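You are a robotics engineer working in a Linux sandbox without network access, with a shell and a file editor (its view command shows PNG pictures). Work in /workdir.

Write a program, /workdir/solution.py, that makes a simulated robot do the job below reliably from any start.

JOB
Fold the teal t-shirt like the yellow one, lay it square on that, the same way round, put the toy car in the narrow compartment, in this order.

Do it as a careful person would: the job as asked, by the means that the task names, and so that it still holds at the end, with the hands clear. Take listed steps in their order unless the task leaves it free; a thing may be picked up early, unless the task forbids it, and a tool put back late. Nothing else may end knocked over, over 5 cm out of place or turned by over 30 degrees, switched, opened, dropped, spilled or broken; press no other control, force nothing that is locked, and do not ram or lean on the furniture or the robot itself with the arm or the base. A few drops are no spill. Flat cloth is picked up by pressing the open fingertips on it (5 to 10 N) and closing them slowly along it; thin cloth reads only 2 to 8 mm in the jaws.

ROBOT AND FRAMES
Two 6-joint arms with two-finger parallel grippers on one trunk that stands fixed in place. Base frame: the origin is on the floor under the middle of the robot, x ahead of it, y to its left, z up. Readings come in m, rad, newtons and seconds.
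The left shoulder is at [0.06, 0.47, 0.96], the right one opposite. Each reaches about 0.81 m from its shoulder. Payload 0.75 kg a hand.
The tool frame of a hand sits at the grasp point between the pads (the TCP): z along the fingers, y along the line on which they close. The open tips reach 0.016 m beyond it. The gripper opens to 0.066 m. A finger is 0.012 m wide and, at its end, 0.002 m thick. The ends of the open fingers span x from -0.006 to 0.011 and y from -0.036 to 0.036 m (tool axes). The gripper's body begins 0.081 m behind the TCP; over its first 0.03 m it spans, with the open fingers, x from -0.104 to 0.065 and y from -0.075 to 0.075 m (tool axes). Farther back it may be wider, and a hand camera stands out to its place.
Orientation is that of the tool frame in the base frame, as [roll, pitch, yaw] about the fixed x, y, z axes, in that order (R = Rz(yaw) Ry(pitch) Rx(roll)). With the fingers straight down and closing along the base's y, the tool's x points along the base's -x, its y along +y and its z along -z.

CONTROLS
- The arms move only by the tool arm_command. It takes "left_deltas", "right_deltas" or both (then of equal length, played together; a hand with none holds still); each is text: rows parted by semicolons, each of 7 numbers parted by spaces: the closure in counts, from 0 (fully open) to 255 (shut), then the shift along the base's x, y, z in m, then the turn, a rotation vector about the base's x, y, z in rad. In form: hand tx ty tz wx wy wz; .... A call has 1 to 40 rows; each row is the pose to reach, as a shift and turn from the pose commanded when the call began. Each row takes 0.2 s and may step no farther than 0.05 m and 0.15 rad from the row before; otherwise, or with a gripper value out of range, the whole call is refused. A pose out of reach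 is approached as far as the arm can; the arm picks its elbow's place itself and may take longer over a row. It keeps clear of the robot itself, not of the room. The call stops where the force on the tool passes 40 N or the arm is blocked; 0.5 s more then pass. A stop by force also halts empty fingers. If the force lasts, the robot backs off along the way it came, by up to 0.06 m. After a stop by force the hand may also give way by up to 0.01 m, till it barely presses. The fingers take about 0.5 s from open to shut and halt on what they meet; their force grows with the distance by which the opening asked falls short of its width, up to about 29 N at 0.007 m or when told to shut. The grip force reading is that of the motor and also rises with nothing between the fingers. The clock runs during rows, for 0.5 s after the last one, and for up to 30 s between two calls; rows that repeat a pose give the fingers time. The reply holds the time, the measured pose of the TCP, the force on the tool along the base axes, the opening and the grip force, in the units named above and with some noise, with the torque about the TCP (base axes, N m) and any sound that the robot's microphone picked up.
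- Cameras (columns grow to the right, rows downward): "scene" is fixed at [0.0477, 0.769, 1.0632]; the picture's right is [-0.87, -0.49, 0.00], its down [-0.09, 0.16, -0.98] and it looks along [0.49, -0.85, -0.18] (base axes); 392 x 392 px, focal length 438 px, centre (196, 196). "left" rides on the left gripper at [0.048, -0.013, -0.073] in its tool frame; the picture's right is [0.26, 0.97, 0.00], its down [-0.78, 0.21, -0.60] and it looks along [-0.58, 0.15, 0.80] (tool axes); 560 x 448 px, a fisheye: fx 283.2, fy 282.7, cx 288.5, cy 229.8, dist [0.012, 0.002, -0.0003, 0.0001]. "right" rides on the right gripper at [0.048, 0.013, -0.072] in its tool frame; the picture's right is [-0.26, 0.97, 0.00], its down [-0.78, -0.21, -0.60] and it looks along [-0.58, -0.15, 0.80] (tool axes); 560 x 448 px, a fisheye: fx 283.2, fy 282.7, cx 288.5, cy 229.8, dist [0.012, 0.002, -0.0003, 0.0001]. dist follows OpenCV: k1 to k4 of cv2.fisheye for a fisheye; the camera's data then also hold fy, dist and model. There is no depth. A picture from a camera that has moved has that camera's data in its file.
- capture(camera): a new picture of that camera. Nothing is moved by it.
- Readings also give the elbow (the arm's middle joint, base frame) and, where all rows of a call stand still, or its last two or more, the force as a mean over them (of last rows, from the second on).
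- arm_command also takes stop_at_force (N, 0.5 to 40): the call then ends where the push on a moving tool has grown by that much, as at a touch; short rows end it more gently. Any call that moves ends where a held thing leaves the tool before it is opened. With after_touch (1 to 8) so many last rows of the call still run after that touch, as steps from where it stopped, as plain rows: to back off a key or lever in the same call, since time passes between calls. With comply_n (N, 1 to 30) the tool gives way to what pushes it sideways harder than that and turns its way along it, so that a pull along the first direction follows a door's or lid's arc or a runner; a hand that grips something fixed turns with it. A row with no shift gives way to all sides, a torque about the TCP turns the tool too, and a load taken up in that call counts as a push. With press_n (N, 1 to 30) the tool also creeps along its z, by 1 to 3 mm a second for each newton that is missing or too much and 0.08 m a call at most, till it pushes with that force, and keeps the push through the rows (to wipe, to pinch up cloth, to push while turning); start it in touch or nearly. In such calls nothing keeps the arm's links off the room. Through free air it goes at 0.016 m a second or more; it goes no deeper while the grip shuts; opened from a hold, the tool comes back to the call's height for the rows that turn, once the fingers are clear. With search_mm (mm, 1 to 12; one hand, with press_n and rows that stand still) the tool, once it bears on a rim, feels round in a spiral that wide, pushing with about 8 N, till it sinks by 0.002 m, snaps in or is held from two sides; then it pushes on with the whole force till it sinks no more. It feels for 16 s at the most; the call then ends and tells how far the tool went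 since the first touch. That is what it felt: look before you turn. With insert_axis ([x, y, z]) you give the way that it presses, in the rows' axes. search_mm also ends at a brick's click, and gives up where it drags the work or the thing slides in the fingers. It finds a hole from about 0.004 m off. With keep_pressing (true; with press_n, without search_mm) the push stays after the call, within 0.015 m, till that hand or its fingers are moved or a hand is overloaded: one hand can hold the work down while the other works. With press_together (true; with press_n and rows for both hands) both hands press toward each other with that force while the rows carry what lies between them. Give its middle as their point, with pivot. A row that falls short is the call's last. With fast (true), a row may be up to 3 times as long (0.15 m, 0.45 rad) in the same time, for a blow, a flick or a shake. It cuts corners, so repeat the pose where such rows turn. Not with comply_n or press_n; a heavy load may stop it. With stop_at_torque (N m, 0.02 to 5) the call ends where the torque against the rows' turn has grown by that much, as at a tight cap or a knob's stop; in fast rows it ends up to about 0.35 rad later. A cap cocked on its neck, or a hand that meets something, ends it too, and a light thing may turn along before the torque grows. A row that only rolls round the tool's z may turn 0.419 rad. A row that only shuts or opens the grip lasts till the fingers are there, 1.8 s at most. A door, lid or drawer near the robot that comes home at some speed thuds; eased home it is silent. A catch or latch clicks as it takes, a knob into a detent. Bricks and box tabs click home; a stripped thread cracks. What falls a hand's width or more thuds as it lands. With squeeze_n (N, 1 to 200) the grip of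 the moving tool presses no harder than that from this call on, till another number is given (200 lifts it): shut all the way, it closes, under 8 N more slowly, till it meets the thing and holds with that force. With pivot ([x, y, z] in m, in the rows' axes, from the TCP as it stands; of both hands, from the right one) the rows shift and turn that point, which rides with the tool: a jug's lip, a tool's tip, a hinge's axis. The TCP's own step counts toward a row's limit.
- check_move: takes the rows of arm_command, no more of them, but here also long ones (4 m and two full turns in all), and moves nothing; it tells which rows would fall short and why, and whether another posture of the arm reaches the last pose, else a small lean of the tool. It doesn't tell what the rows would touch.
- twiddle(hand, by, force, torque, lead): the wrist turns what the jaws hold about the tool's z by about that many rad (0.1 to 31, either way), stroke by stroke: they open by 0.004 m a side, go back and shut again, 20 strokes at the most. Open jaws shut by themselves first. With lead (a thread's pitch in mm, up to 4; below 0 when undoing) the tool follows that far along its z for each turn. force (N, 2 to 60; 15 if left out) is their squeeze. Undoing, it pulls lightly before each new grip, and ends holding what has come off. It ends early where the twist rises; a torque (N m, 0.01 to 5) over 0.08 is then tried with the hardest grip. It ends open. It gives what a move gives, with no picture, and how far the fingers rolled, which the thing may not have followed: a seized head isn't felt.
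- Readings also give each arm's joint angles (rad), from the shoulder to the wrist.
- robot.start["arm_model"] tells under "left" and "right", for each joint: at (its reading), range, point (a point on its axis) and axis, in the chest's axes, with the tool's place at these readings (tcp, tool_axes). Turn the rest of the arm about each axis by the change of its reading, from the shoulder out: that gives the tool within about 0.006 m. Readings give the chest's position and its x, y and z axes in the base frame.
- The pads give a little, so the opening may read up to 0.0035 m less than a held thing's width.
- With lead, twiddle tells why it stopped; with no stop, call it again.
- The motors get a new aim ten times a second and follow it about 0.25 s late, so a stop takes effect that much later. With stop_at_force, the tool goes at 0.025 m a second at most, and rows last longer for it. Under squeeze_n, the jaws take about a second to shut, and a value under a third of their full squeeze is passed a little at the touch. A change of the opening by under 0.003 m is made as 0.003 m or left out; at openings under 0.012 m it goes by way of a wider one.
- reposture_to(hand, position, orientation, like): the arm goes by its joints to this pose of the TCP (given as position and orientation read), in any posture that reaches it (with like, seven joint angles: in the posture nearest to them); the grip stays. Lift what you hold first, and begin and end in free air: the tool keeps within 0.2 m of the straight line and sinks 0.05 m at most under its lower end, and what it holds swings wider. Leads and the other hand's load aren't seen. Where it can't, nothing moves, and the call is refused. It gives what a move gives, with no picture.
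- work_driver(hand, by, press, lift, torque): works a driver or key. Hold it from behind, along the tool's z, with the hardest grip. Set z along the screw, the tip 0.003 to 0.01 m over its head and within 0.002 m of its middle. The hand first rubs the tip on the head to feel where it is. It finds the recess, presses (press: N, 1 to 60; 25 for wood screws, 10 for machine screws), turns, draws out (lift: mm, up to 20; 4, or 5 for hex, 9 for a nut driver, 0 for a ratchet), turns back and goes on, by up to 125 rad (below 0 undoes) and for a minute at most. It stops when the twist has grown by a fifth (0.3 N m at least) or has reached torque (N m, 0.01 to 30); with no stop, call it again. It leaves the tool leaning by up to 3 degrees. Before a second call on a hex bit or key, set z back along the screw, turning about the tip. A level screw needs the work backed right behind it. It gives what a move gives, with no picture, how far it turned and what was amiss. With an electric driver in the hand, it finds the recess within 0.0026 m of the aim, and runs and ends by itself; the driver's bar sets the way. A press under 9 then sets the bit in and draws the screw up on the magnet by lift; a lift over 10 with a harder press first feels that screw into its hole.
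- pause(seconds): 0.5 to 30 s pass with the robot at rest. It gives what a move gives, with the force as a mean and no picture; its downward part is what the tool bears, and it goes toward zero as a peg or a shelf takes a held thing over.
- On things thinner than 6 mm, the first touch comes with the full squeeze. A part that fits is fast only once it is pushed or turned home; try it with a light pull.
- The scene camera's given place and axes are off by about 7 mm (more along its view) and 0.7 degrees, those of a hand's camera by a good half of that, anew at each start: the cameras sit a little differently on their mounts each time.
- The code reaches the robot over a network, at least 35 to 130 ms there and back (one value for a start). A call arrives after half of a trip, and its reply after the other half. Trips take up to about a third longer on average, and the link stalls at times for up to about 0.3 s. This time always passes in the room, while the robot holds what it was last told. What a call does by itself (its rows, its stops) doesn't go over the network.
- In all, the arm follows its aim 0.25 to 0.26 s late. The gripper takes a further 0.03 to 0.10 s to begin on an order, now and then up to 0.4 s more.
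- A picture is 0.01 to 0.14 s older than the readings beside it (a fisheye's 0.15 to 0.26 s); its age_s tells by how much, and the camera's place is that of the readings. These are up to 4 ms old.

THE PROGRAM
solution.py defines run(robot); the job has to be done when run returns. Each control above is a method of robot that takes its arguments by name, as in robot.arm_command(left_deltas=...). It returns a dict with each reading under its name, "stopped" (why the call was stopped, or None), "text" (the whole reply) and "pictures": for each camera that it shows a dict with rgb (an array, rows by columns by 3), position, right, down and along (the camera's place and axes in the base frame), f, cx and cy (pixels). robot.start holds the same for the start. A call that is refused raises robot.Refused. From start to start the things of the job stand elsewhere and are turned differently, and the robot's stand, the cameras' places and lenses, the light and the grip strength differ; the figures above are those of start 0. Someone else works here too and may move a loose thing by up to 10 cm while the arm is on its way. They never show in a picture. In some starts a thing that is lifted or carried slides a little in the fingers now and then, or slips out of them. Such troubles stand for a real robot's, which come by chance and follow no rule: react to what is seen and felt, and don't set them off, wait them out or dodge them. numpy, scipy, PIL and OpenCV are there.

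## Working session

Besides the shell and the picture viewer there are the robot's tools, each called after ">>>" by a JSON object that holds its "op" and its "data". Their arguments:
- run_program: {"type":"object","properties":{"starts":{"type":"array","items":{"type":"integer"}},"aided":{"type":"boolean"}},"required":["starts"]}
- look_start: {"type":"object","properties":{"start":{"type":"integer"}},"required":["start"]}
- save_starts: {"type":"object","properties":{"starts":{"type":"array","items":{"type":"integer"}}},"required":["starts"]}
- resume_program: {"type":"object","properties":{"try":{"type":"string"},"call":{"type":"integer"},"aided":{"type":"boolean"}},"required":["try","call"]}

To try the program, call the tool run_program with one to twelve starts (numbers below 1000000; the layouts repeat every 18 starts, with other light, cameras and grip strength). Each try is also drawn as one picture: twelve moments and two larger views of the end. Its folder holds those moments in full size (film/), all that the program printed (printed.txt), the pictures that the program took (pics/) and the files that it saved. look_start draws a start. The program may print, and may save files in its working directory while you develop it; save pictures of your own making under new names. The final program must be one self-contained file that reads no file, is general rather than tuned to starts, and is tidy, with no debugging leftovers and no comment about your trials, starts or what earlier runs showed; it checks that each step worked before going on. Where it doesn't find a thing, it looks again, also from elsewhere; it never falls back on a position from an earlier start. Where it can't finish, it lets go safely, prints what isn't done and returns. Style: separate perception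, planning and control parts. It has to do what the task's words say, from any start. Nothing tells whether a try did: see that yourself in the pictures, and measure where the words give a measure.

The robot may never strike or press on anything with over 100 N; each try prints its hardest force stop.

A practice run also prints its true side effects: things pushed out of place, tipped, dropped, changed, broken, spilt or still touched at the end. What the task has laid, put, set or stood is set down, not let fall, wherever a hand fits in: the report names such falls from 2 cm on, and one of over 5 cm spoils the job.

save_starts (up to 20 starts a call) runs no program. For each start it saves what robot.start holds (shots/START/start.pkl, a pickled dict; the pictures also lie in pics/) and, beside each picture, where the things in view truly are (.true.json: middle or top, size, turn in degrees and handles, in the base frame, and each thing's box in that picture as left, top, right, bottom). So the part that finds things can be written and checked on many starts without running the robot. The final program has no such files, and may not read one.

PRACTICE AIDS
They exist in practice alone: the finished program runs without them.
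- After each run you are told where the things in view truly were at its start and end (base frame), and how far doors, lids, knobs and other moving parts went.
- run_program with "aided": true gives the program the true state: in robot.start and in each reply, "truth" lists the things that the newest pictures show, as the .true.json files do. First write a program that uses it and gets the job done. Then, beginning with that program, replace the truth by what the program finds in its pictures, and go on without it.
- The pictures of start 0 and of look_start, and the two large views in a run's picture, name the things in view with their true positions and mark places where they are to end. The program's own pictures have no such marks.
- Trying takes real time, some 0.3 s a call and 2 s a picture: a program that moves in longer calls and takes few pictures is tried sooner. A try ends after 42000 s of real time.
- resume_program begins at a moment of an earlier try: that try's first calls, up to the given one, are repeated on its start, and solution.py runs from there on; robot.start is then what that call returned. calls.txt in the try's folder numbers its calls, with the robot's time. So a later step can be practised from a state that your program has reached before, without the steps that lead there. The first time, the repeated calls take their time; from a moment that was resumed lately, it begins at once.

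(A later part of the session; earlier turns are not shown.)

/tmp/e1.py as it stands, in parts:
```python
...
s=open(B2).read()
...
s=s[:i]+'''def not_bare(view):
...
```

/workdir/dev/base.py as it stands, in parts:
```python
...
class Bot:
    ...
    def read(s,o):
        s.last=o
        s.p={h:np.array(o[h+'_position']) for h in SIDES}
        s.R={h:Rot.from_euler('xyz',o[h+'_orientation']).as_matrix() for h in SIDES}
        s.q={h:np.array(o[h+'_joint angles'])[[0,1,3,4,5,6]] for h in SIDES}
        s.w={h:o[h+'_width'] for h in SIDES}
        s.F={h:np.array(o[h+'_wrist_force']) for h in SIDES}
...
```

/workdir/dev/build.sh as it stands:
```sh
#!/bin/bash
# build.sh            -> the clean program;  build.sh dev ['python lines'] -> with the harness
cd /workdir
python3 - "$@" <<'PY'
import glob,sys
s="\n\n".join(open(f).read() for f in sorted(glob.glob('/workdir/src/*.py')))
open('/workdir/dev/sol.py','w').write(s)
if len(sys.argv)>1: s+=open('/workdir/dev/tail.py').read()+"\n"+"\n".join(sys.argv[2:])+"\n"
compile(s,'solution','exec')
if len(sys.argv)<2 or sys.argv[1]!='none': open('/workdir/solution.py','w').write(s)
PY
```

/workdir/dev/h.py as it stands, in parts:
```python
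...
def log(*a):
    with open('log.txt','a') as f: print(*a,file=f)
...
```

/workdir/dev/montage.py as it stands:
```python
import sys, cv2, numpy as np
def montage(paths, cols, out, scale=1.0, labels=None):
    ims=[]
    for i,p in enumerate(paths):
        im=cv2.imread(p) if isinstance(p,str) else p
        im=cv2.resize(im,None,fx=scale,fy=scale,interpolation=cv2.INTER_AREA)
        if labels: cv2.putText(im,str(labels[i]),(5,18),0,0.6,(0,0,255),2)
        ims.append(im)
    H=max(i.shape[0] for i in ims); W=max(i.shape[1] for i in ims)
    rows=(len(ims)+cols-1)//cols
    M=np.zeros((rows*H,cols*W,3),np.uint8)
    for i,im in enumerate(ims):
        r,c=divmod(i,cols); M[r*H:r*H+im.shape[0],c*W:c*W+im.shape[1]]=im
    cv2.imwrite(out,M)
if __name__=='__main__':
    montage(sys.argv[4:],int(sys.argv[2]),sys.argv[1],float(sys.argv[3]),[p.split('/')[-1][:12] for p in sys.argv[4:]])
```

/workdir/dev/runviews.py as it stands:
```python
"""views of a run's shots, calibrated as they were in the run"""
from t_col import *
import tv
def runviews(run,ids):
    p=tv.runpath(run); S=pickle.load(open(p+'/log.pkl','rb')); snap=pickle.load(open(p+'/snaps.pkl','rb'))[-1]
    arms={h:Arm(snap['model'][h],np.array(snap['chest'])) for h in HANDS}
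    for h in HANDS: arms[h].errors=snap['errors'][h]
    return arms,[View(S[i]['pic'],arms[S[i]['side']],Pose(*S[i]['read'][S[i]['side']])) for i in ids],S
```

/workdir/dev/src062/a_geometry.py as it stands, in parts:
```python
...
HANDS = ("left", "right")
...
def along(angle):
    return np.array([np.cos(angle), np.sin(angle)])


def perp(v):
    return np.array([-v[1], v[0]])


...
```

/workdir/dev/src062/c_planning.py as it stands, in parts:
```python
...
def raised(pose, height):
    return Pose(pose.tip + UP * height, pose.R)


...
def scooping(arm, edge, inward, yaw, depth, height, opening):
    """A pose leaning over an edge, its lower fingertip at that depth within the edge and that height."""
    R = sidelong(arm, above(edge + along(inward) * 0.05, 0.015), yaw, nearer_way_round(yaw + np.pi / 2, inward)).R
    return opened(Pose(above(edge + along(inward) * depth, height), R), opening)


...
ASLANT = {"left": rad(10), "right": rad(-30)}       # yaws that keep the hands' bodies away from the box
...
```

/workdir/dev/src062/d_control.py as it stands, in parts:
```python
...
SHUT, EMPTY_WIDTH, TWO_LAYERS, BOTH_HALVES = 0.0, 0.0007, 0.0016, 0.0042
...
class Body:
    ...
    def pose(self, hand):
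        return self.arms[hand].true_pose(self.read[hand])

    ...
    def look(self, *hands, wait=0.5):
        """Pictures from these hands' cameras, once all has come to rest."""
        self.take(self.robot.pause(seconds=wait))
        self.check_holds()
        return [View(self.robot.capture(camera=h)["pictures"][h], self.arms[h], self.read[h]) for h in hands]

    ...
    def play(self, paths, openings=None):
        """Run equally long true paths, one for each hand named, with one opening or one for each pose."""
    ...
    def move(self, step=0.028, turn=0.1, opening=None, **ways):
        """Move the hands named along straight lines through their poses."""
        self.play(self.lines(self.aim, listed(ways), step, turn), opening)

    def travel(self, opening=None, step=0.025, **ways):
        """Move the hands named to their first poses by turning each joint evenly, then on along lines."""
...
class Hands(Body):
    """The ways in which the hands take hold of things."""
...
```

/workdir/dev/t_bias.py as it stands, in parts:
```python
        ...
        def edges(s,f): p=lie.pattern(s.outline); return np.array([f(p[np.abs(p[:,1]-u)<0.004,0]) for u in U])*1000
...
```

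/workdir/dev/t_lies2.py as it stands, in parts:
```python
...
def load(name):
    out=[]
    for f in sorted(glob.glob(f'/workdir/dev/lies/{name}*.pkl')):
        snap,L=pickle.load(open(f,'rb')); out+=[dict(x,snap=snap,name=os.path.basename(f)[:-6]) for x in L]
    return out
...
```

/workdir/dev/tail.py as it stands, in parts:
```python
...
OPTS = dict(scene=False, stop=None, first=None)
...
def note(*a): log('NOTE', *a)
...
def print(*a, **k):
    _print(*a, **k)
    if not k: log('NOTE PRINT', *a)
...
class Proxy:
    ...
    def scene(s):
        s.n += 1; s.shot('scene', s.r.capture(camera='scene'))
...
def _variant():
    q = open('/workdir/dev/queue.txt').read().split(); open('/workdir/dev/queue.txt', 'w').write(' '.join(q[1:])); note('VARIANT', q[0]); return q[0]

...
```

View /workdir/dev/t.png

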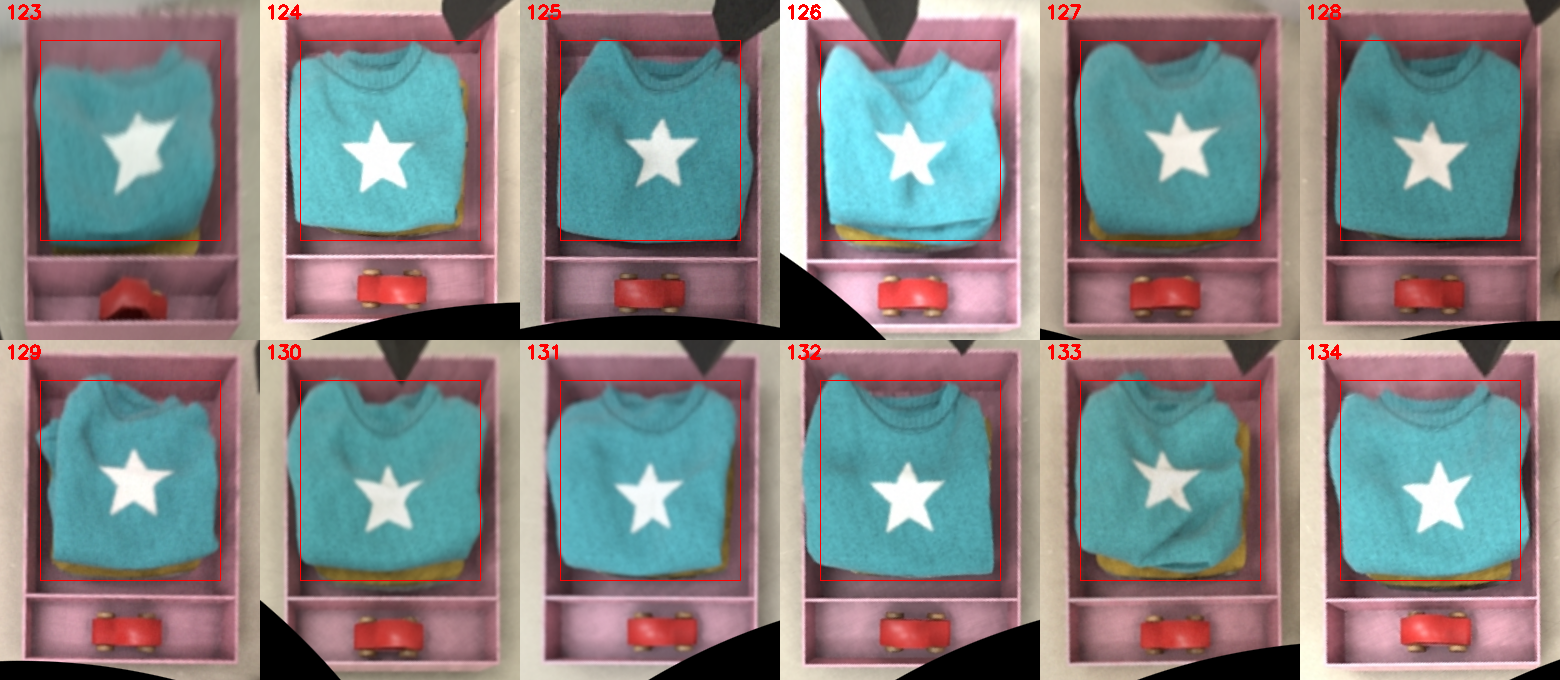

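```bash
cd /workdir/dev && timeout 550 python3 t_ba.py 062_,061_ | cut -c1-230
```

```text
062_123 size [192 179] star [-17 -12] w 7.8 7.0 | size [190 184] turn   1 mid [6 9] star [-13  -8] pile moved [0 2] | true mid [-8 -1]>[-2  5] neck [84 -6]>[91  0] y [6 1]
062_124 size [193 174] star [-22  -6] w 8.9 6.4 | size [189 178] turn   4 mid [ 6 13] star [-16  10] pile moved [-0  2] | true mid [-5  2]>[1 8] neck [94 21]>[103  20] y [ 9 -2]
062_125 size [206 195] star [-16 -12] w 8.9 7.0 | size [199 196] turn  -5 mid [ 1 -4] star [-15 -10] pile moved [-0  2] | true mid [-17   3]>[-7  5] neck [91 -2]>[93 -1] y [9 4]
062_126 size [194 182] star [-24  -7] w 8.5 4.3 | size [191 191] turn  -3 mid [ 3 -2] star [-14  -3] pile moved [-1 -1] | true mid [-7  1]>[-10   7] neck [86 14]>[91 25] y [ 7 -0]
062_127 size [196 192] star [-15 -12] w 8.0 5.5 | size [192 189] turn   3 mid [9 1] star [ -6 -11] pile moved [-0  0] | true mid [-11   8]>[-1  4] neck [91 13]>[96 19] y [6 1]
062_128 size [198 178] star [-23  -6] w 8.0 9.8 | size [196 187] turn  -3 mid [5 0] star [-19  -0] pile moved [1 4] | true mid [-8 -3]>[-3  4] neck [94 13]>[96 11] y [7 1]
062_129 size [192 175] star [-15  -8] w 10.6 5.3 | size [199 176] turn   8 mid [10  3] star [-4 -5] pile moved [0 0] | true mid [-7 -1]>[2 5] neck [97 -1]>[99  1] y [6 3]
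062_130 size [190 190] star [-24  -4] w 7.8 6.5 | size [187 199] turn  -1 mid [11  2] star [-18   2] pile moved [-0  0] | true mid [-5 -3]>[4 6] neck [82  2]>[96 11] y [7 1]
062_131 size [188 176] star [-19 -15] w 7.6 6.8 | size [191 188] turn   1 mid [3 7] star [-19  -0] pile moved [1 4] | true mid [-7 -4]>[-3  6] neck [93 -9]>[94 -2] y [ 5 -1]
062_132 size [194 189] star [-21 -13] w 6.8 6.8 | size [203 188] turn   1 mid [ 6 11] star [-19   3] pile moved [3 7] | true mid [-9  2]>[-6 10] neck [90 15]>[93 14] y [ 6 -2]
062_133 size [201 168] star [-20  -6] w 10.0 5.6 | size [197 167] turn  -5 mid [10 10] star [-3  3] pile moved [0 1] | true mid [-6  6]>[-0 20] neck [105  16]>[114  21] y [ 9 -0]
062_134 size [192 198] star [-19  -7] w 7.6 7.4 | size [189 201] turn   2 mid [ 7 -4] star [-14  -9] pile moved [0 6] | true mid [-8 -1]>[-1  1] neck [91  3]>[97  6] y [3 2]
061_111 size [195 190] star [-16   8] w 6.8 6.8 | size [190 183] turn  -3 mid [10 -7] star [-7 -4] pile moved [0 2]
061_112 size [199 186] star [-23   9] w 8.0 4.9 | size [193 187] turn   6 mid [11 11] star [-10  18] pile moved [2 3]
061_113 size [200 196] star [-15  -8] w 6.8 8.6 | size [199 193] turn  -3 mid [  5 -10] star [-11 -14] pile moved [1 5]
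061_114 size [194 183] star [-14  -1] w 7.5 4.6 | size [194 188] turn  -0 mid [15  8] star [-4 12] pile moved [-0  1]
061_115 size [196 160] star [-21  10] w 8.3 7.3 | size [186 167] turn   2 mid [13  9] star [-6 21] pile moved [1 2]
061_116 size [198 188] star [-16  -8] w 6.2 6.2 | size [188 189] turn   4 mid [ 9 -1] star [-7 -8] pile moved [1 3]
061_117 size [204 196] star [-16  -8] w 7.3 7.5 | size [197 196] turn   5 mid [ 5 -6] star [-8 -8] pile moved [0 5]
061_118 size [206 184] star [-24 -15] w 6.4 8.4 | size [193 193] turn  -1 mid [  9 -15] star [-13 -24] pile moved [-0  2]
061_119 size [190 174] star [-17   0] w 6.8 7.9 | size [194 178] turn  12 mid [ 5 -5] star [-3 -6] pile moved [-0  0]
061_120 size [199 189] star [-21  -2] w 6.6 8.2 | size [199 190] turn  -1 mid [  2 -10] star [-15 -13] pile moved [1 4]
061_121 size [194 189] star [-29   5] w 7.8 4.5 | size [187 187] turn  -2 mid [12  9] star [-17  23] pile moved [1 3]
061_122 size [186 178] star [-27  -5] w 6.7 6.3 | size [180 188] turn  -0 mid [14  2] star [-12  -2] pile moved [0 1]
```

View /workdir/dev/t.png

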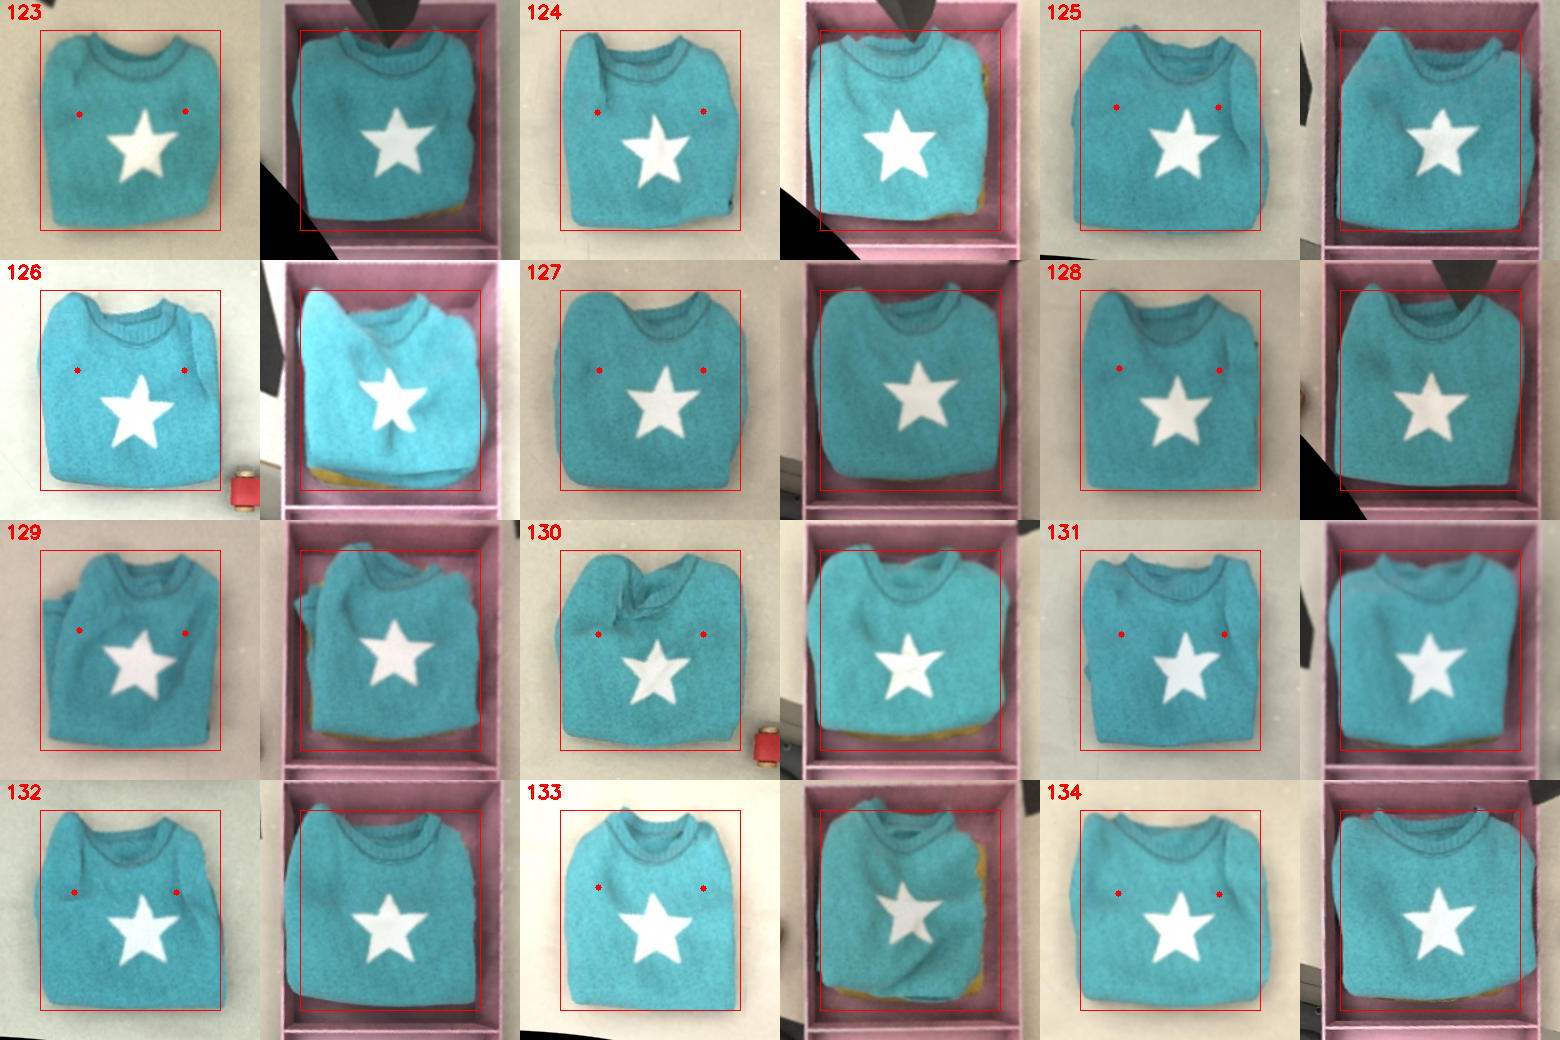

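```bash
cd /workdir/runs && for r in 062_start126 062_start133 062_start129 061_start111 061_start112 061_start114 061_start121; do echo == $r; grep -E "STEP (lay_on|check_pile)|SCOOP|PRINT|packet_fault" $r/log.txt | cut -c1-200; done
```

```text
== 062_start126
NOTE SCOOP {'left': (0.0071, [0.434, 0.212, 0.745]), 'right': (0.0041, [0.413, 0.109, 0.748])}
NOTE STEP lay_on_pile after call 121 t=228.6 real=2129
NOTE packet_fault None size=[0.194 0.183] star=[-0.023 -0.007] out=0.003 creases=22
NOTE STEP lay_on_pile after call 159 t=299.9 real=2188
NOTE packet_fault None size=[0.194 0.182] star=[-0.024 -0.007] out=0.003 creases=12
NOTE SCOOP {'left': (0.0085, [0.502, 0.18, 0.749]), 'right': (0.0043, [0.502, 0.073, 0.748])}
NOTE STEP check_pile after call 181 t=343.0 real=2609
NOTE packet_fault None size=[0.187 0.189] star=[-0.016 -0.001] out=0.006 creases=74
NOTE PRINT undone []
== 062_start133
NOTE SCOOP {'left': (0.0044, [0.391, 0.208, 0.744]), 'right': (0.0056, [0.372, 0.112, 0.748])}
NOTE STEP lay_on_pile after call 112 t=210.8 real=2180
NOTE packet_fault None size=[0.184 0.171] star=[-0.025 -0.007] out=0.002 creases=0
NOTE STEP lay_on_pile after call 148 t=268.1 real=2229
NOTE packet_fault None size=[0.185 0.171] star=[-0.026 -0.006] out=0.001 creases=0
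NOTE SCOOP {'left': (0.0304, [0.489, 0.21, 0.871]), 'right': (0.0296, [0.484, 0.039, 0.875])}
NOTE PRINT Trouble in lay_on_pile: the cloth's edge was not caught
NOTE STEP lay_on_pile after call 174 t=307.0 real=2391
NOTE packet_fault None size=[0.184 0.17 ] star=[-0.028 -0.002] out=0.004 creases=0
NOTE SCOOP {'left': (0.0084, [0.487, 0.187, 0.747]), 'right': (0.008, [0.489, 0.081, 0.749])}
NOTE STEP check_pile after call 196 t=346.5 real=2715
NOTE packet_fault None size=[0.199 0.183] star=[-0.018 -0.017] out=0.006 creases=193
NOTE PRINT The shirt is folded anew: it does not lie square on the yellow one
NOTE PRINT Trouble in spread: the shirt has not come to lie open
NOTE PRINT Trouble in spread: the shirt has not come to lie open
NOTE PRINT Trouble in spread: the shirt has not come to lie open
NOTE PRINT Trouble in spread: the shirt has not come to lie open
NOTE SCOOP {'left': (0.0048, [0.396, 0.206, 0.745]), 'right': (0.0036, [0.381, 0.115, 0.747])}
NOTE STEP lay_on_pile after call 549 t=965.3 real=5097
NOTE packet_fault None size=[0.197 0.171] star=[-0.017 -0.01 ] out=0.003 creases=0
NOTE STEP lay_on_pile after call 585 t=1022.1 real=5142
NOTE packet_fault None size=[0.197 0.171] star=[-0.019 -0.01 ] out=0.004 creases=0
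NOTE SCOOP {'left': (0.03, [0.493, 0.217, 0.872]), 'right': (0.03, [0.481, 0.051, 0.873])}
NOTE PRINT Trouble in lay_on_pile: the cloth's edge was not caught
NOTE STEP lay_on_pile after call 611 t=1061.9 real=5241
NOTE packet_fault None size=[0.201 0.168] star=[-0.02  -0.006] out=0.001 creases=0
NOTE SCOOP {'left': (0.01, [0.498, 0.195, 0.748]), 'right': (0.0056, [0.505, 0.09, 0.75])}
NOTE STEP check_pile after call 633 t=1103.6 real=5463
NOTE packet_fault None size=[0.193 0.164] star=[-0.013 -0.008] out=0.001 creases=86
NOTE PRINT undone []
== 062_start129
NOTE SCOOP {'left': (0.0049, [0.344, 0.21, 0.746]), 'right': (0.0087, [0.328, 0.119, 0.749])}
NOTE STEP lay_on_pile after call 107 t=201.2 real=1967
NOTE packet_fault None size=[0.192 0.174] star=[-0.012 -0.011] out=0.005 creases=0
NOTE STEP lay_on_pile after call 143 t=262.0 real=2018
NOTE packet_fault None size=[0.192 0.175] star=[-0.015 -0.008] out=0.004 creases=8
NOTE SCOOP {'left': (0.0106, [0.497, 0.2, 0.75]), 'right': (0.0053, [0.494, 0.094, 0.75])}
NOTE STEP check_pile after call 165 t=304.8 real=2488
NOTE packet_fault None size=[0.194 0.173] star=[-0.015 -0.003] out=0.004 creases=5
NOTE PRINT undone []
== 061_start111
NOTE SCOOP {'left': (0.0034, [0.359, 0.219, 0.75]), 'right': (0.0073, [0.331, 0.113, 0.751])}
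NOTE STEP lay_on_pile after call 112 t=210.1 real=1695
NOTE packet_fault None size=[0.189 0.182] star=[-0.013 -0.004] out=0.003 creases=0
NOTE STEP lay_on_pile after call 148 t=270.8 real=1738
NOTE packet_fault None size=[0.19 0.18] star=[-0.017 -0.005] out=0.004 creases=0
NOTE SCOOP {'left': (0.0087, [0.499, 0.178, 0.75]), 'right': (0.0034, [0.491, 0.072, 0.748])}
NOTE STEP check_pile after call 170 t=313.4 real=2031
NOTE packet_fault it is creased size=[0.18  0.187] star=[-0.013 -0.002] out=0.003 creases=342
NOTE PRINT The shirt is folded anew: it is creased
NOTE PRINT Trouble in spread: the shirt has not come to lie open
NOTE PRINT Trouble in spread: the shirt has not come to lie open
NOTE PRINT Trouble in spread: the shirt has not come to lie open
NOTE PRINT Trouble in spread: the shirt has not come to lie open
NOTE SCOOP {'left': (0.007, [0.368, 0.239, 0.748]), 'right': (0.0043, [0.329, 0.154, 0.751])}
NOTE STEP lay_on_pile after call 481 t=874.0 real=4203
NOTE packet_fault None size=[0.196 0.188] star=[-0.013  0.009] out=0.003 creases=0
NOTE STEP lay_on_pile after call 517 t=928.9 real=4238
NOTE packet_fault None size=[0.195 0.19 ] star=[-0.016  0.008] out=0.004 creases=117
NOTE SCOOP {'left': (0.0068, [0.503, 0.169, 0.75]), 'right': (0.0068, [0.496, 0.064, 0.753])}
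NOTE STEP check_pile after call 539 t=971.0 real=4460
NOTE packet_fault None size=[0.186 0.179] star=[-0.019  0.001] out=0.004 creases=0
NOTE PRINT undone []
== 061_start112
NOTE SCOOP {'left': (0.0042, [0.437, 0.209, 0.748]), 'right': (0.0042, [0.419, 0.105, 0.753])}
NOTE STEP lay_on_pile after call 107 t=208.6 real=1667
NOTE packet_fault None size=[0.199 0.185] star=[-0.024  0.009] out=0.002 creases=188
NOTE STEP lay_on_pile after call 143 t=268.8 real=1710
NOTE packet_fault None size=[0.199 0.186] star=[-0.023  0.009] out=0.002 creases=207
NOTE SCOOP {'left': (0.008, [0.508, 0.176, 0.75]), 'right': (0.0049, [0.499, 0.069, 0.753])}
NOTE STEP check_pile after call 165 t=311.8 real=2015
NOTE packet_fault None size=[0.19  0.185] star=[-0.015  0.009] out=0.003 creases=0
NOTE PRINT Trouble in stow_car: the thing was not caught by its body
NOTE PRINT undone []
== 061_start114
NOTE SCOOP {'left': (0.0044, [0.34, 0.214, 0.746]), 'right': (0.0042, [0.32, 0.109, 0.744])}
NOTE STEP lay_on_pile after call 107 t=206.7 real=1605
NOTE packet_fault None size=[0.193 0.184] star=[-0.009 -0.002] out=0.005 creases=93
NOTE STEP lay_on_pile after call 143 t=264.1 real=1646
NOTE packet_fault None size=[0.194 0.183] star=[-0.014 -0.001] out=0.005 creases=53
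NOTE SCOOP {'left': (0.0075, [0.498, 0.169, 0.749]), 'right': (0.0046, [0.503, 0.062, 0.749])}
NOTE STEP check_pile after call 165 t=307.3 real=1937
NOTE packet_fault None size=[0.189 0.185] star=[-0.02   0.003] out=0.004 creases=0
NOTE PRINT undone []
== 061_start121
NOTE SCOOP {'left': (0.0042, [0.425, 0.222, 0.748]), 'right': (0.0087, [0.401, 0.117, 0.746])}
NOTE STEP lay_on_pile after call 145 t=257.8 real=1610
NOTE packet_fault None size=[0.194 0.188] star=[-0.029  0.006] out=0.003 creases=0
NOTE STEP lay_on_pile after call 181 t=317.4 real=1653
NOTE packet_fault None size=[0.194 0.189] star=[-0.029  0.005] out=0.004 creases=0
NOTE SCOOP {'left': (0.0078, [0.502, 0.179, 0.752]), 'right': (0.0045, [0.5, 0.075, 0.75])}
NOTE STEP check_pile after call 203 t=360.0 real=1945
NOTE packet_fault None size=[0.183 0.184] star=[-0.029  0.011] out=0.003 creases=0
NOTE PRINT Trouble in stow_car: the thing was not caught by its body
NOTE PRINT undone []
```

```bash
cd /workdir/dev && cat > b63.sh <<'EOF'
./build.sh dev "
OPTS['stop']=lambda name,hist: name in ('spread','put_box_back','fetch')
V=_variant()
def scoop(self, edges, opening, depth=0.022, least=EMPTY_WIDTH):
    table = {h: 0.0 for h in edges}; edges=dict(edges)
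    more={'left':0.0,'right':0.01*V.count('A')}; low={'left':0.0,'right':-0.003*V.count('C')}; k={'left':1,'right':1}
    if 'L' in V: more['left']=-0.005
    if 'B' in V:
        e,i,y=edges['right']; s=ASLANT['right']; k['right']=1/np.cos(s)
        edges['right']=(e-perp(along(i))*np.tan(s)*(depth+more['right']),i+s,y)
    def poses(*places):
        return {h: [scooping(self.arms[h], *edges[h], k[h]*(within+more[h]*(within>0.01)), table[h] + height, width)
                    for within, height, width in places] for h in edges}
    self.travel(opening, **poses((-0.02, 0.14, opening), (-0.018, 0.03, opening)))
    self.move(0.006, **poses((-0.014, -0.002, opening)))
    table = {h: self.pose(h).tip[2] - level[0].tip[2] for h, level in poses((0.0, 0.0, opening)).items()}
    note('TABLE',table)
    p=poses((-0.014, 0.0, opening), (depth, 0.002, opening))
    self.move(0.01, **{h:[raised(x,low[h]) for x in p[h]] for h in p})
    if 'P' in V: self.look('left','right'); self.robot.scene()
    widths = [*np.linspace(opening, SHUT, 6)[1:], SHUT, SHUT]
    self.play(poses(*((depth, 0.003 + 0.0007 * i, w) for i, w in enumerate(widths[1:] + [SHUT]))), widths)
    self.holding.update({h: True for h in edges})
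    note('SCOOP', {h: (self.width[h], self.pose(h).tip.round(3).tolist()) for h in HANDS}); print(V,self.width,table)
Hands.scoop=scoop
"
EOF
chmod +x b63.sh; ./b63.sh; echo "0P AP BP CP" > queue.txt
```

```text
(no output)
```

>>> {"op": "resume_program", "data": {"try": "062_start133", "call": 148, "aided": true}}

```text
start 133: the program ran to its end; ended at 329 s after 39 calls; force stops 0; side effects: none; picture: runs/063_start133/film.png
truly, at the start (base frame, m): teal t-shirt middle [0.474, 0.234, 0.762], its own corners (two of the hem, then the upper outer ends) [[0.391, 0.258, 0.742], [0.439, 0.157, 0.741], [0.499, 0.149, 0.741], [0.403, 0.331, 0.741]], the middle of its top edge [0.531, 0.21, 0.742], 26% lying open; toy car middle [0.397, -0.285, 0.759], turned 3.0 degrees; narrow compartment top [0.535, -0.376, 0.77], turned -96.0 degrees
truly, at the end (base frame, m): teal t-shirt middle [0.418, -0.196, 0.806], its own corners (two of the hem, then the upper outer ends) [[0.468, -0.148, 0.802], [0.388, -0.116, 0.815], [0.435, -0.183, 0.823], [0.416, -0.177, 0.809]], the middle of its top edge [0.51, -0.192, 0.786], 26% lying open; toy car middle [0.352, -0.068, 0.759], turned 0.0 degrees; narrow compartment top [0.288, -0.256, 0.77], turned -76.0 degrees; folded yellow t-shirt middle [0.437, -0.218, 0.774], turned -76.0 degrees; pink gift box middle [0.406, -0.227, 0.774], turned -76.0 degrees; folded white t-shirt middle [0.437, -0.215, 0.754], turned -76.0 degrees; small glue bottle middle [0.435, -0.57, 0.793], turned -90.0 degrees
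0P {'left': 0.008, 'right': 0.0032} {'left': np.float64(-0.0008098075573154118), 'right': np.float64(0.0022417580305166274)}
The shirt is folded anew: it does not lie square on the yellow one
halted
```

>>> {"op": "resume_program", "data": {"try": "062_start133", "call": 148, "aided": true}}

```text
start 133: the program ran to its end; ended at 330 s after 39 calls; force stops 0; side effects: none; picture: runs/064_start133/film.png
truly, at the start (base frame, m): teal t-shirt middle [0.474, 0.234, 0.762], its own corners (two of the hem, then the upper outer ends) [[0.391, 0.258, 0.742], [0.439, 0.157, 0.741], [0.499, 0.149, 0.741], [0.403, 0.331, 0.741]], the middle of its top edge [0.531, 0.21, 0.742], 26% lying open; toy car middle [0.397, -0.285, 0.759], turned 3.0 degrees; narrow compartment top [0.535, -0.376, 0.77], turned -96.0 degrees
truly, at the end (base frame, m): teal t-shirt middle [0.416, -0.199, 0.806], its own corners (two of the hem, then the upper outer ends) [[0.461, -0.147, 0.802], [0.388, -0.129, 0.797], [0.432, -0.181, 0.823], [0.413, -0.18, 0.811]], the middle of its top edge [0.523, -0.189, 0.786], 26% lying open; toy car middle [0.352, -0.068, 0.759], turned 0.0 degrees; narrow compartment top [0.287, -0.254, 0.77], turned -76.0 degrees; folded yellow t-shirt middle [0.436, -0.215, 0.774], turned -76.0 degrees; pink gift box middle [0.405, -0.224, 0.774], turned -76.0 degrees; small glue bottle middle [0.435, -0.57, 0.793], turned -90.0 degrees
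AP {'left': 0.0084, 'right': 0.004} {'left': np.float64(-0.0009055634848916805), 'right': np.float64(0.0022594063137985065)}
halted
```

>>> {"op": "resume_program", "data": {"try": "062_start133", "call": 148, "aided": true}}

```text
start 133: the program ran to its end; ended at 330 s after 39 calls; force stops 0; side effects: none; picture: runs/065_start133/film.png
truly, at the start (base frame, m): teal t-shirt middle [0.474, 0.234, 0.762], its own corners (two of the hem, then the upper outer ends) [[0.391, 0.258, 0.742], [0.439, 0.157, 0.741], [0.499, 0.149, 0.741], [0.403, 0.331, 0.741]], the middle of its top edge [0.531, 0.21, 0.742], 26% lying open; toy car middle [0.397, -0.285, 0.759], turned 3.0 degrees; narrow compartment top [0.535, -0.376, 0.77], turned -96.0 degrees
truly, at the end (base frame, m): teal t-shirt middle [0.418, -0.205, 0.803], its own corners (two of the hem, then the upper outer ends) [[0.46, -0.146, 0.8], [0.397, -0.154, 0.786], [0.431, -0.184, 0.819], [0.412, -0.18, 0.805]], the middle of its top edge [0.525, -0.188, 0.786], 27% lying open; toy car middle [0.352, -0.068, 0.759], turned 0.0 degrees; narrow compartment top [0.287, -0.255, 0.77], turned -76.0 degrees; folded yellow t-shirt middle [0.437, -0.216, 0.774], turned -76.0 degrees; pink gift box middle [0.405, -0.225, 0.774], turned -76.0 degrees; small glue bottle middle [0.435, -0.57, 0.793], turned -90.0 degrees
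BP {'left': 0.0088, 'right': 0.004} {'left': np.float64(-0.0007909083794502836), 'right': np.float64(0.002325344618069103)}
halted
```

>>> {"op": "resume_program", "data": {"try": "062_start133", "call": 148, "aided": true}}

```text
start 133: the program ran to its end; ended at 323 s after 33 calls; force stops 0; side effects: none; picture: runs/066_start133/film.png
truly, at the start (base frame, m): teal t-shirt middle [0.474, 0.234, 0.762], its own corners (two of the hem, then the upper outer ends) [[0.391, 0.258, 0.742], [0.439, 0.157, 0.741], [0.499, 0.149, 0.741], [0.403, 0.331, 0.741]], the middle of its top edge [0.531, 0.21, 0.742], 26% lying open; toy car middle [0.397, -0.285, 0.759], turned 3.0 degrees; narrow compartment top [0.535, -0.376, 0.77], turned -96.0 degrees
truly, at the end (base frame, m): teal t-shirt middle [0.418, -0.191, 0.804], its own corners (two of the hem, then the upper outer ends) [[0.464, -0.143, 0.803], [0.372, -0.101, 0.812], [0.434, -0.179, 0.818], [0.416, -0.176, 0.803]], the middle of its top edge [0.516, -0.19, 0.786], 27% lying open; toy car middle [0.352, -0.068, 0.759], turned 0.0 degrees; narrow compartment top [0.287, -0.255, 0.77], turned -76.0 degrees; folded yellow t-shirt middle [0.436, -0.215, 0.774], turned -76.0 degrees; pink gift box middle [0.405, -0.224, 0.774], turned -76.0 degrees; small glue bottle middle [0.435, -0.57, 0.793], turned -90.0 degrees
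CP {'left': 0.008, 'right': 0.0032} {'left': np.float64(-0.0006552646859360189), 'right': np.float64(0.0022439451876044014)}
The shirt is folded anew: a part of it sticks out
halted
```

```bash
cd /workdir/dev && cat h.py | head -40 && cat > t_sc.py <<'EOF'
"""pictures at the scoop and after laying"""
from h import *
ims=[];lab=[]
for d in sum((sorted(glob.glob('/workdir/runs/'+p+'*')) for p in sys.argv[1].split(',')),[]):
    S=pickle.load(open(d+'/log.pkl','rb')); V=re.search(r'VARIANT (\S+)',open(d+'/log.txt').read())[1]
    k=[i for i,s in enumerate(S) if s['side']=='scene'][0]
    for i in (k-2,k-1,k,k+2):
        im=S[i]['pic']['rgb'][...,::-1]
        im=im[60:380,80:480] if i!=k else im[190:350,60:260]
        ims.append(cv2.resize(im,(400,320),interpolation=cv2.INTER_CUBIC)); lab.append(os.path.basename(d)[:3]+' '+V)
montage(ims,4,'/workdir/dev/t.png',1,lab)
EOF
python3 t_sc.py 063,064,065,066; grep -E "scoop|SCOOP" ../runs/063_start133/log.txt ../runs/066_start133/log.txt | cut -c1-220
```

```text
import sys,os,glob,pickle,time
sys.path.insert(0,'/workdir/dev')
for _f in sorted(glob.glob(os.environ.get('SRC','/workdir/src')+'/*.py')): exec(compile(open(_f).read(),_f,'exec'),globals())
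np.set_printoptions(suppress=True,linewidth=200,precision=4)
from montage import montage
d=np.radians
MODEL=pickle.load(open('/workdir/shots/0/start.pkl','rb'))['arm_model']
T0=time.time(); STATES={}; SHOTS=[]
def log(*a):
    with open('log.txt','a') as f: print(*a,file=f)
def key(reply): return (round(reply['time_s'],1),)+tuple(np.round(reply['left_position'],2))+tuple(np.round(reply['right_position'],2))
def trace(b,paths):
    o=b.reply
    for h in paths:
        P=b.pose(h)
        log(f"  t={o['time_s']:.1f} ({time.time()-T0:.0f}s) {h} tip={P.tip.round(4)} e={((P.tip-b.aim[h].tip)*1000).round(1)} eR={np.degrees(rotvec(P.R@b.aim[h].R.T)).round(1)} w={b.width[h]} gf={b.grip_force[h]} F={o[h+'_wrist_force']}",(o['stopped'] or '')[:90], 'SHORT '+o['text'][o['text'].find('short')-60:][:200] if 'short' in o['text'] else '')
    STATES[o['time_s']]=dict(sent=dict(b.sent),aim=dict(b.aim),lag=dict(b.lag),opening=dict(b.opening),read=dict(b.read))
    pickle.dump({t:{k:{h:tuple(v) if isinstance(v,tuple) else v for h,v in x.items()} for k,x in s.items()} for t,s in STATES.items()},open('states.pkl','wb'))
def startno(): return int(os.getcwd().split('start')[-1])
def body(robot,cal=True):
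    b=Body(robot,robot.start.get('arm_model') or MODEL); s=startno()
    if cal:
        f=f'/workdir/cal/{s}.pkl'
        X=pickle.load(open(f if os.path.exists(f) else f'/workdir/runs/004_start{s}/cal.pkl','rb'))[0]
        for h in HANDS: b.arms[h].errors=X[h]; b.restart(h)
    t=robot.start['time_s']
    if t>0:
        for f in sorted(glob.glob(f'/workdir/runs/*_start{s}/states.pkl'))[::-1]:
            S=pickle.load(open(f,'rb')); ts=[x for x in S if x<=t+0.15]
            if ts and t-max(ts)<4 and all(dist(S[max(ts)]['read'][h][0],b.read[h].tip)<0.003 for h in HANDS):
                x=S[max(ts)]; b.lag=x['lag']; b.opening=x['opening']; b.sent={h:Pose(*x['sent'][h]) for h in HANDS}; b.aim={h:Pose(*x['aim'][h]) for h in HANDS}; log('state from',f,max(ts)); break
        for h in HANDS: b.holding[h]=b.opening[h]==SHUT and b.width[h]>0.001
    return b
def shot(b,h,settle=True):
    if settle and h!='scene': b.take(b.robot.pause(seconds=0.5))
    o=b.robot.capture(camera=h); pic=o['pictures'][h]
    rec=dict(side=h,pic=pic,truth=o.get('truth'),read={k:tuple(v) for k,v in b.read.items()},w=dict(b.width),errors=b.arms[h].errors.copy() if h in HANDS else None)
    SHOTS.append(rec); pickle.dump(SHOTS,open('log.pkl','wb'))
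    for t in o.get('truth') or []:
        if t['name'].startswith('teal'): log('  shot',len(SHOTS)-1,h,'truth',t.get('own_corners'),t.get('neck'),t.get('lies_open'),t.get('top_z'))
../runs/063_start133/log.txt:  #15 t=290.0 (16s) scoop left tip=[0.4962 0.2026 0.7868] e=[-1.7  1.4 -3.8] eR=[0.3 0.2 0.1] w=0.066 m=0.60 F=[2.4, 1.0, 5.0]
../runs/063_start133/log.txt:  #15 t=290.0 (16s) scoop right tip=[0.5054 0.0413 0.7856] e=[-2.7  0.  -5. ] eR=[-0.1  0.5  0. ] w=0.0656 m=0.29 F=[1.2, 1.3, 4.3]
../runs/063_start133/log.txt:NOTE SCOOP {'left': (0.008, [0.495, 0.176, 0.748]), 'right': (0.0032, [0.496, 0.067, 0.747])}
../runs/066_start133/log.txt:  #15 t=290.1 (19s) scoop left tip=[0.4961 0.2015 0.7876] e=[-1.9  0.4 -2.9] eR=[ 0.   0.  -0.1] w=0.066 m=0.60 F=[2.8, 0.3, 4.8]
../runs/066_start133/log.txt:  #15 t=290.1 (19s) scoop right tip=[0.5057 0.0414 0.7856] e=[-2.6  0.  -4.9] eR=[-0.3  0.4  0.2] w=0.0656 m=0.29 F=[2.3, 1.9, 3.8]
../runs/066_start133/log.txt:NOTE SCOOP {'left': (0.008, [0.496, 0.176, 0.748]), 'right': (0.0032, [0.496, 0.066, 0.746])}
```

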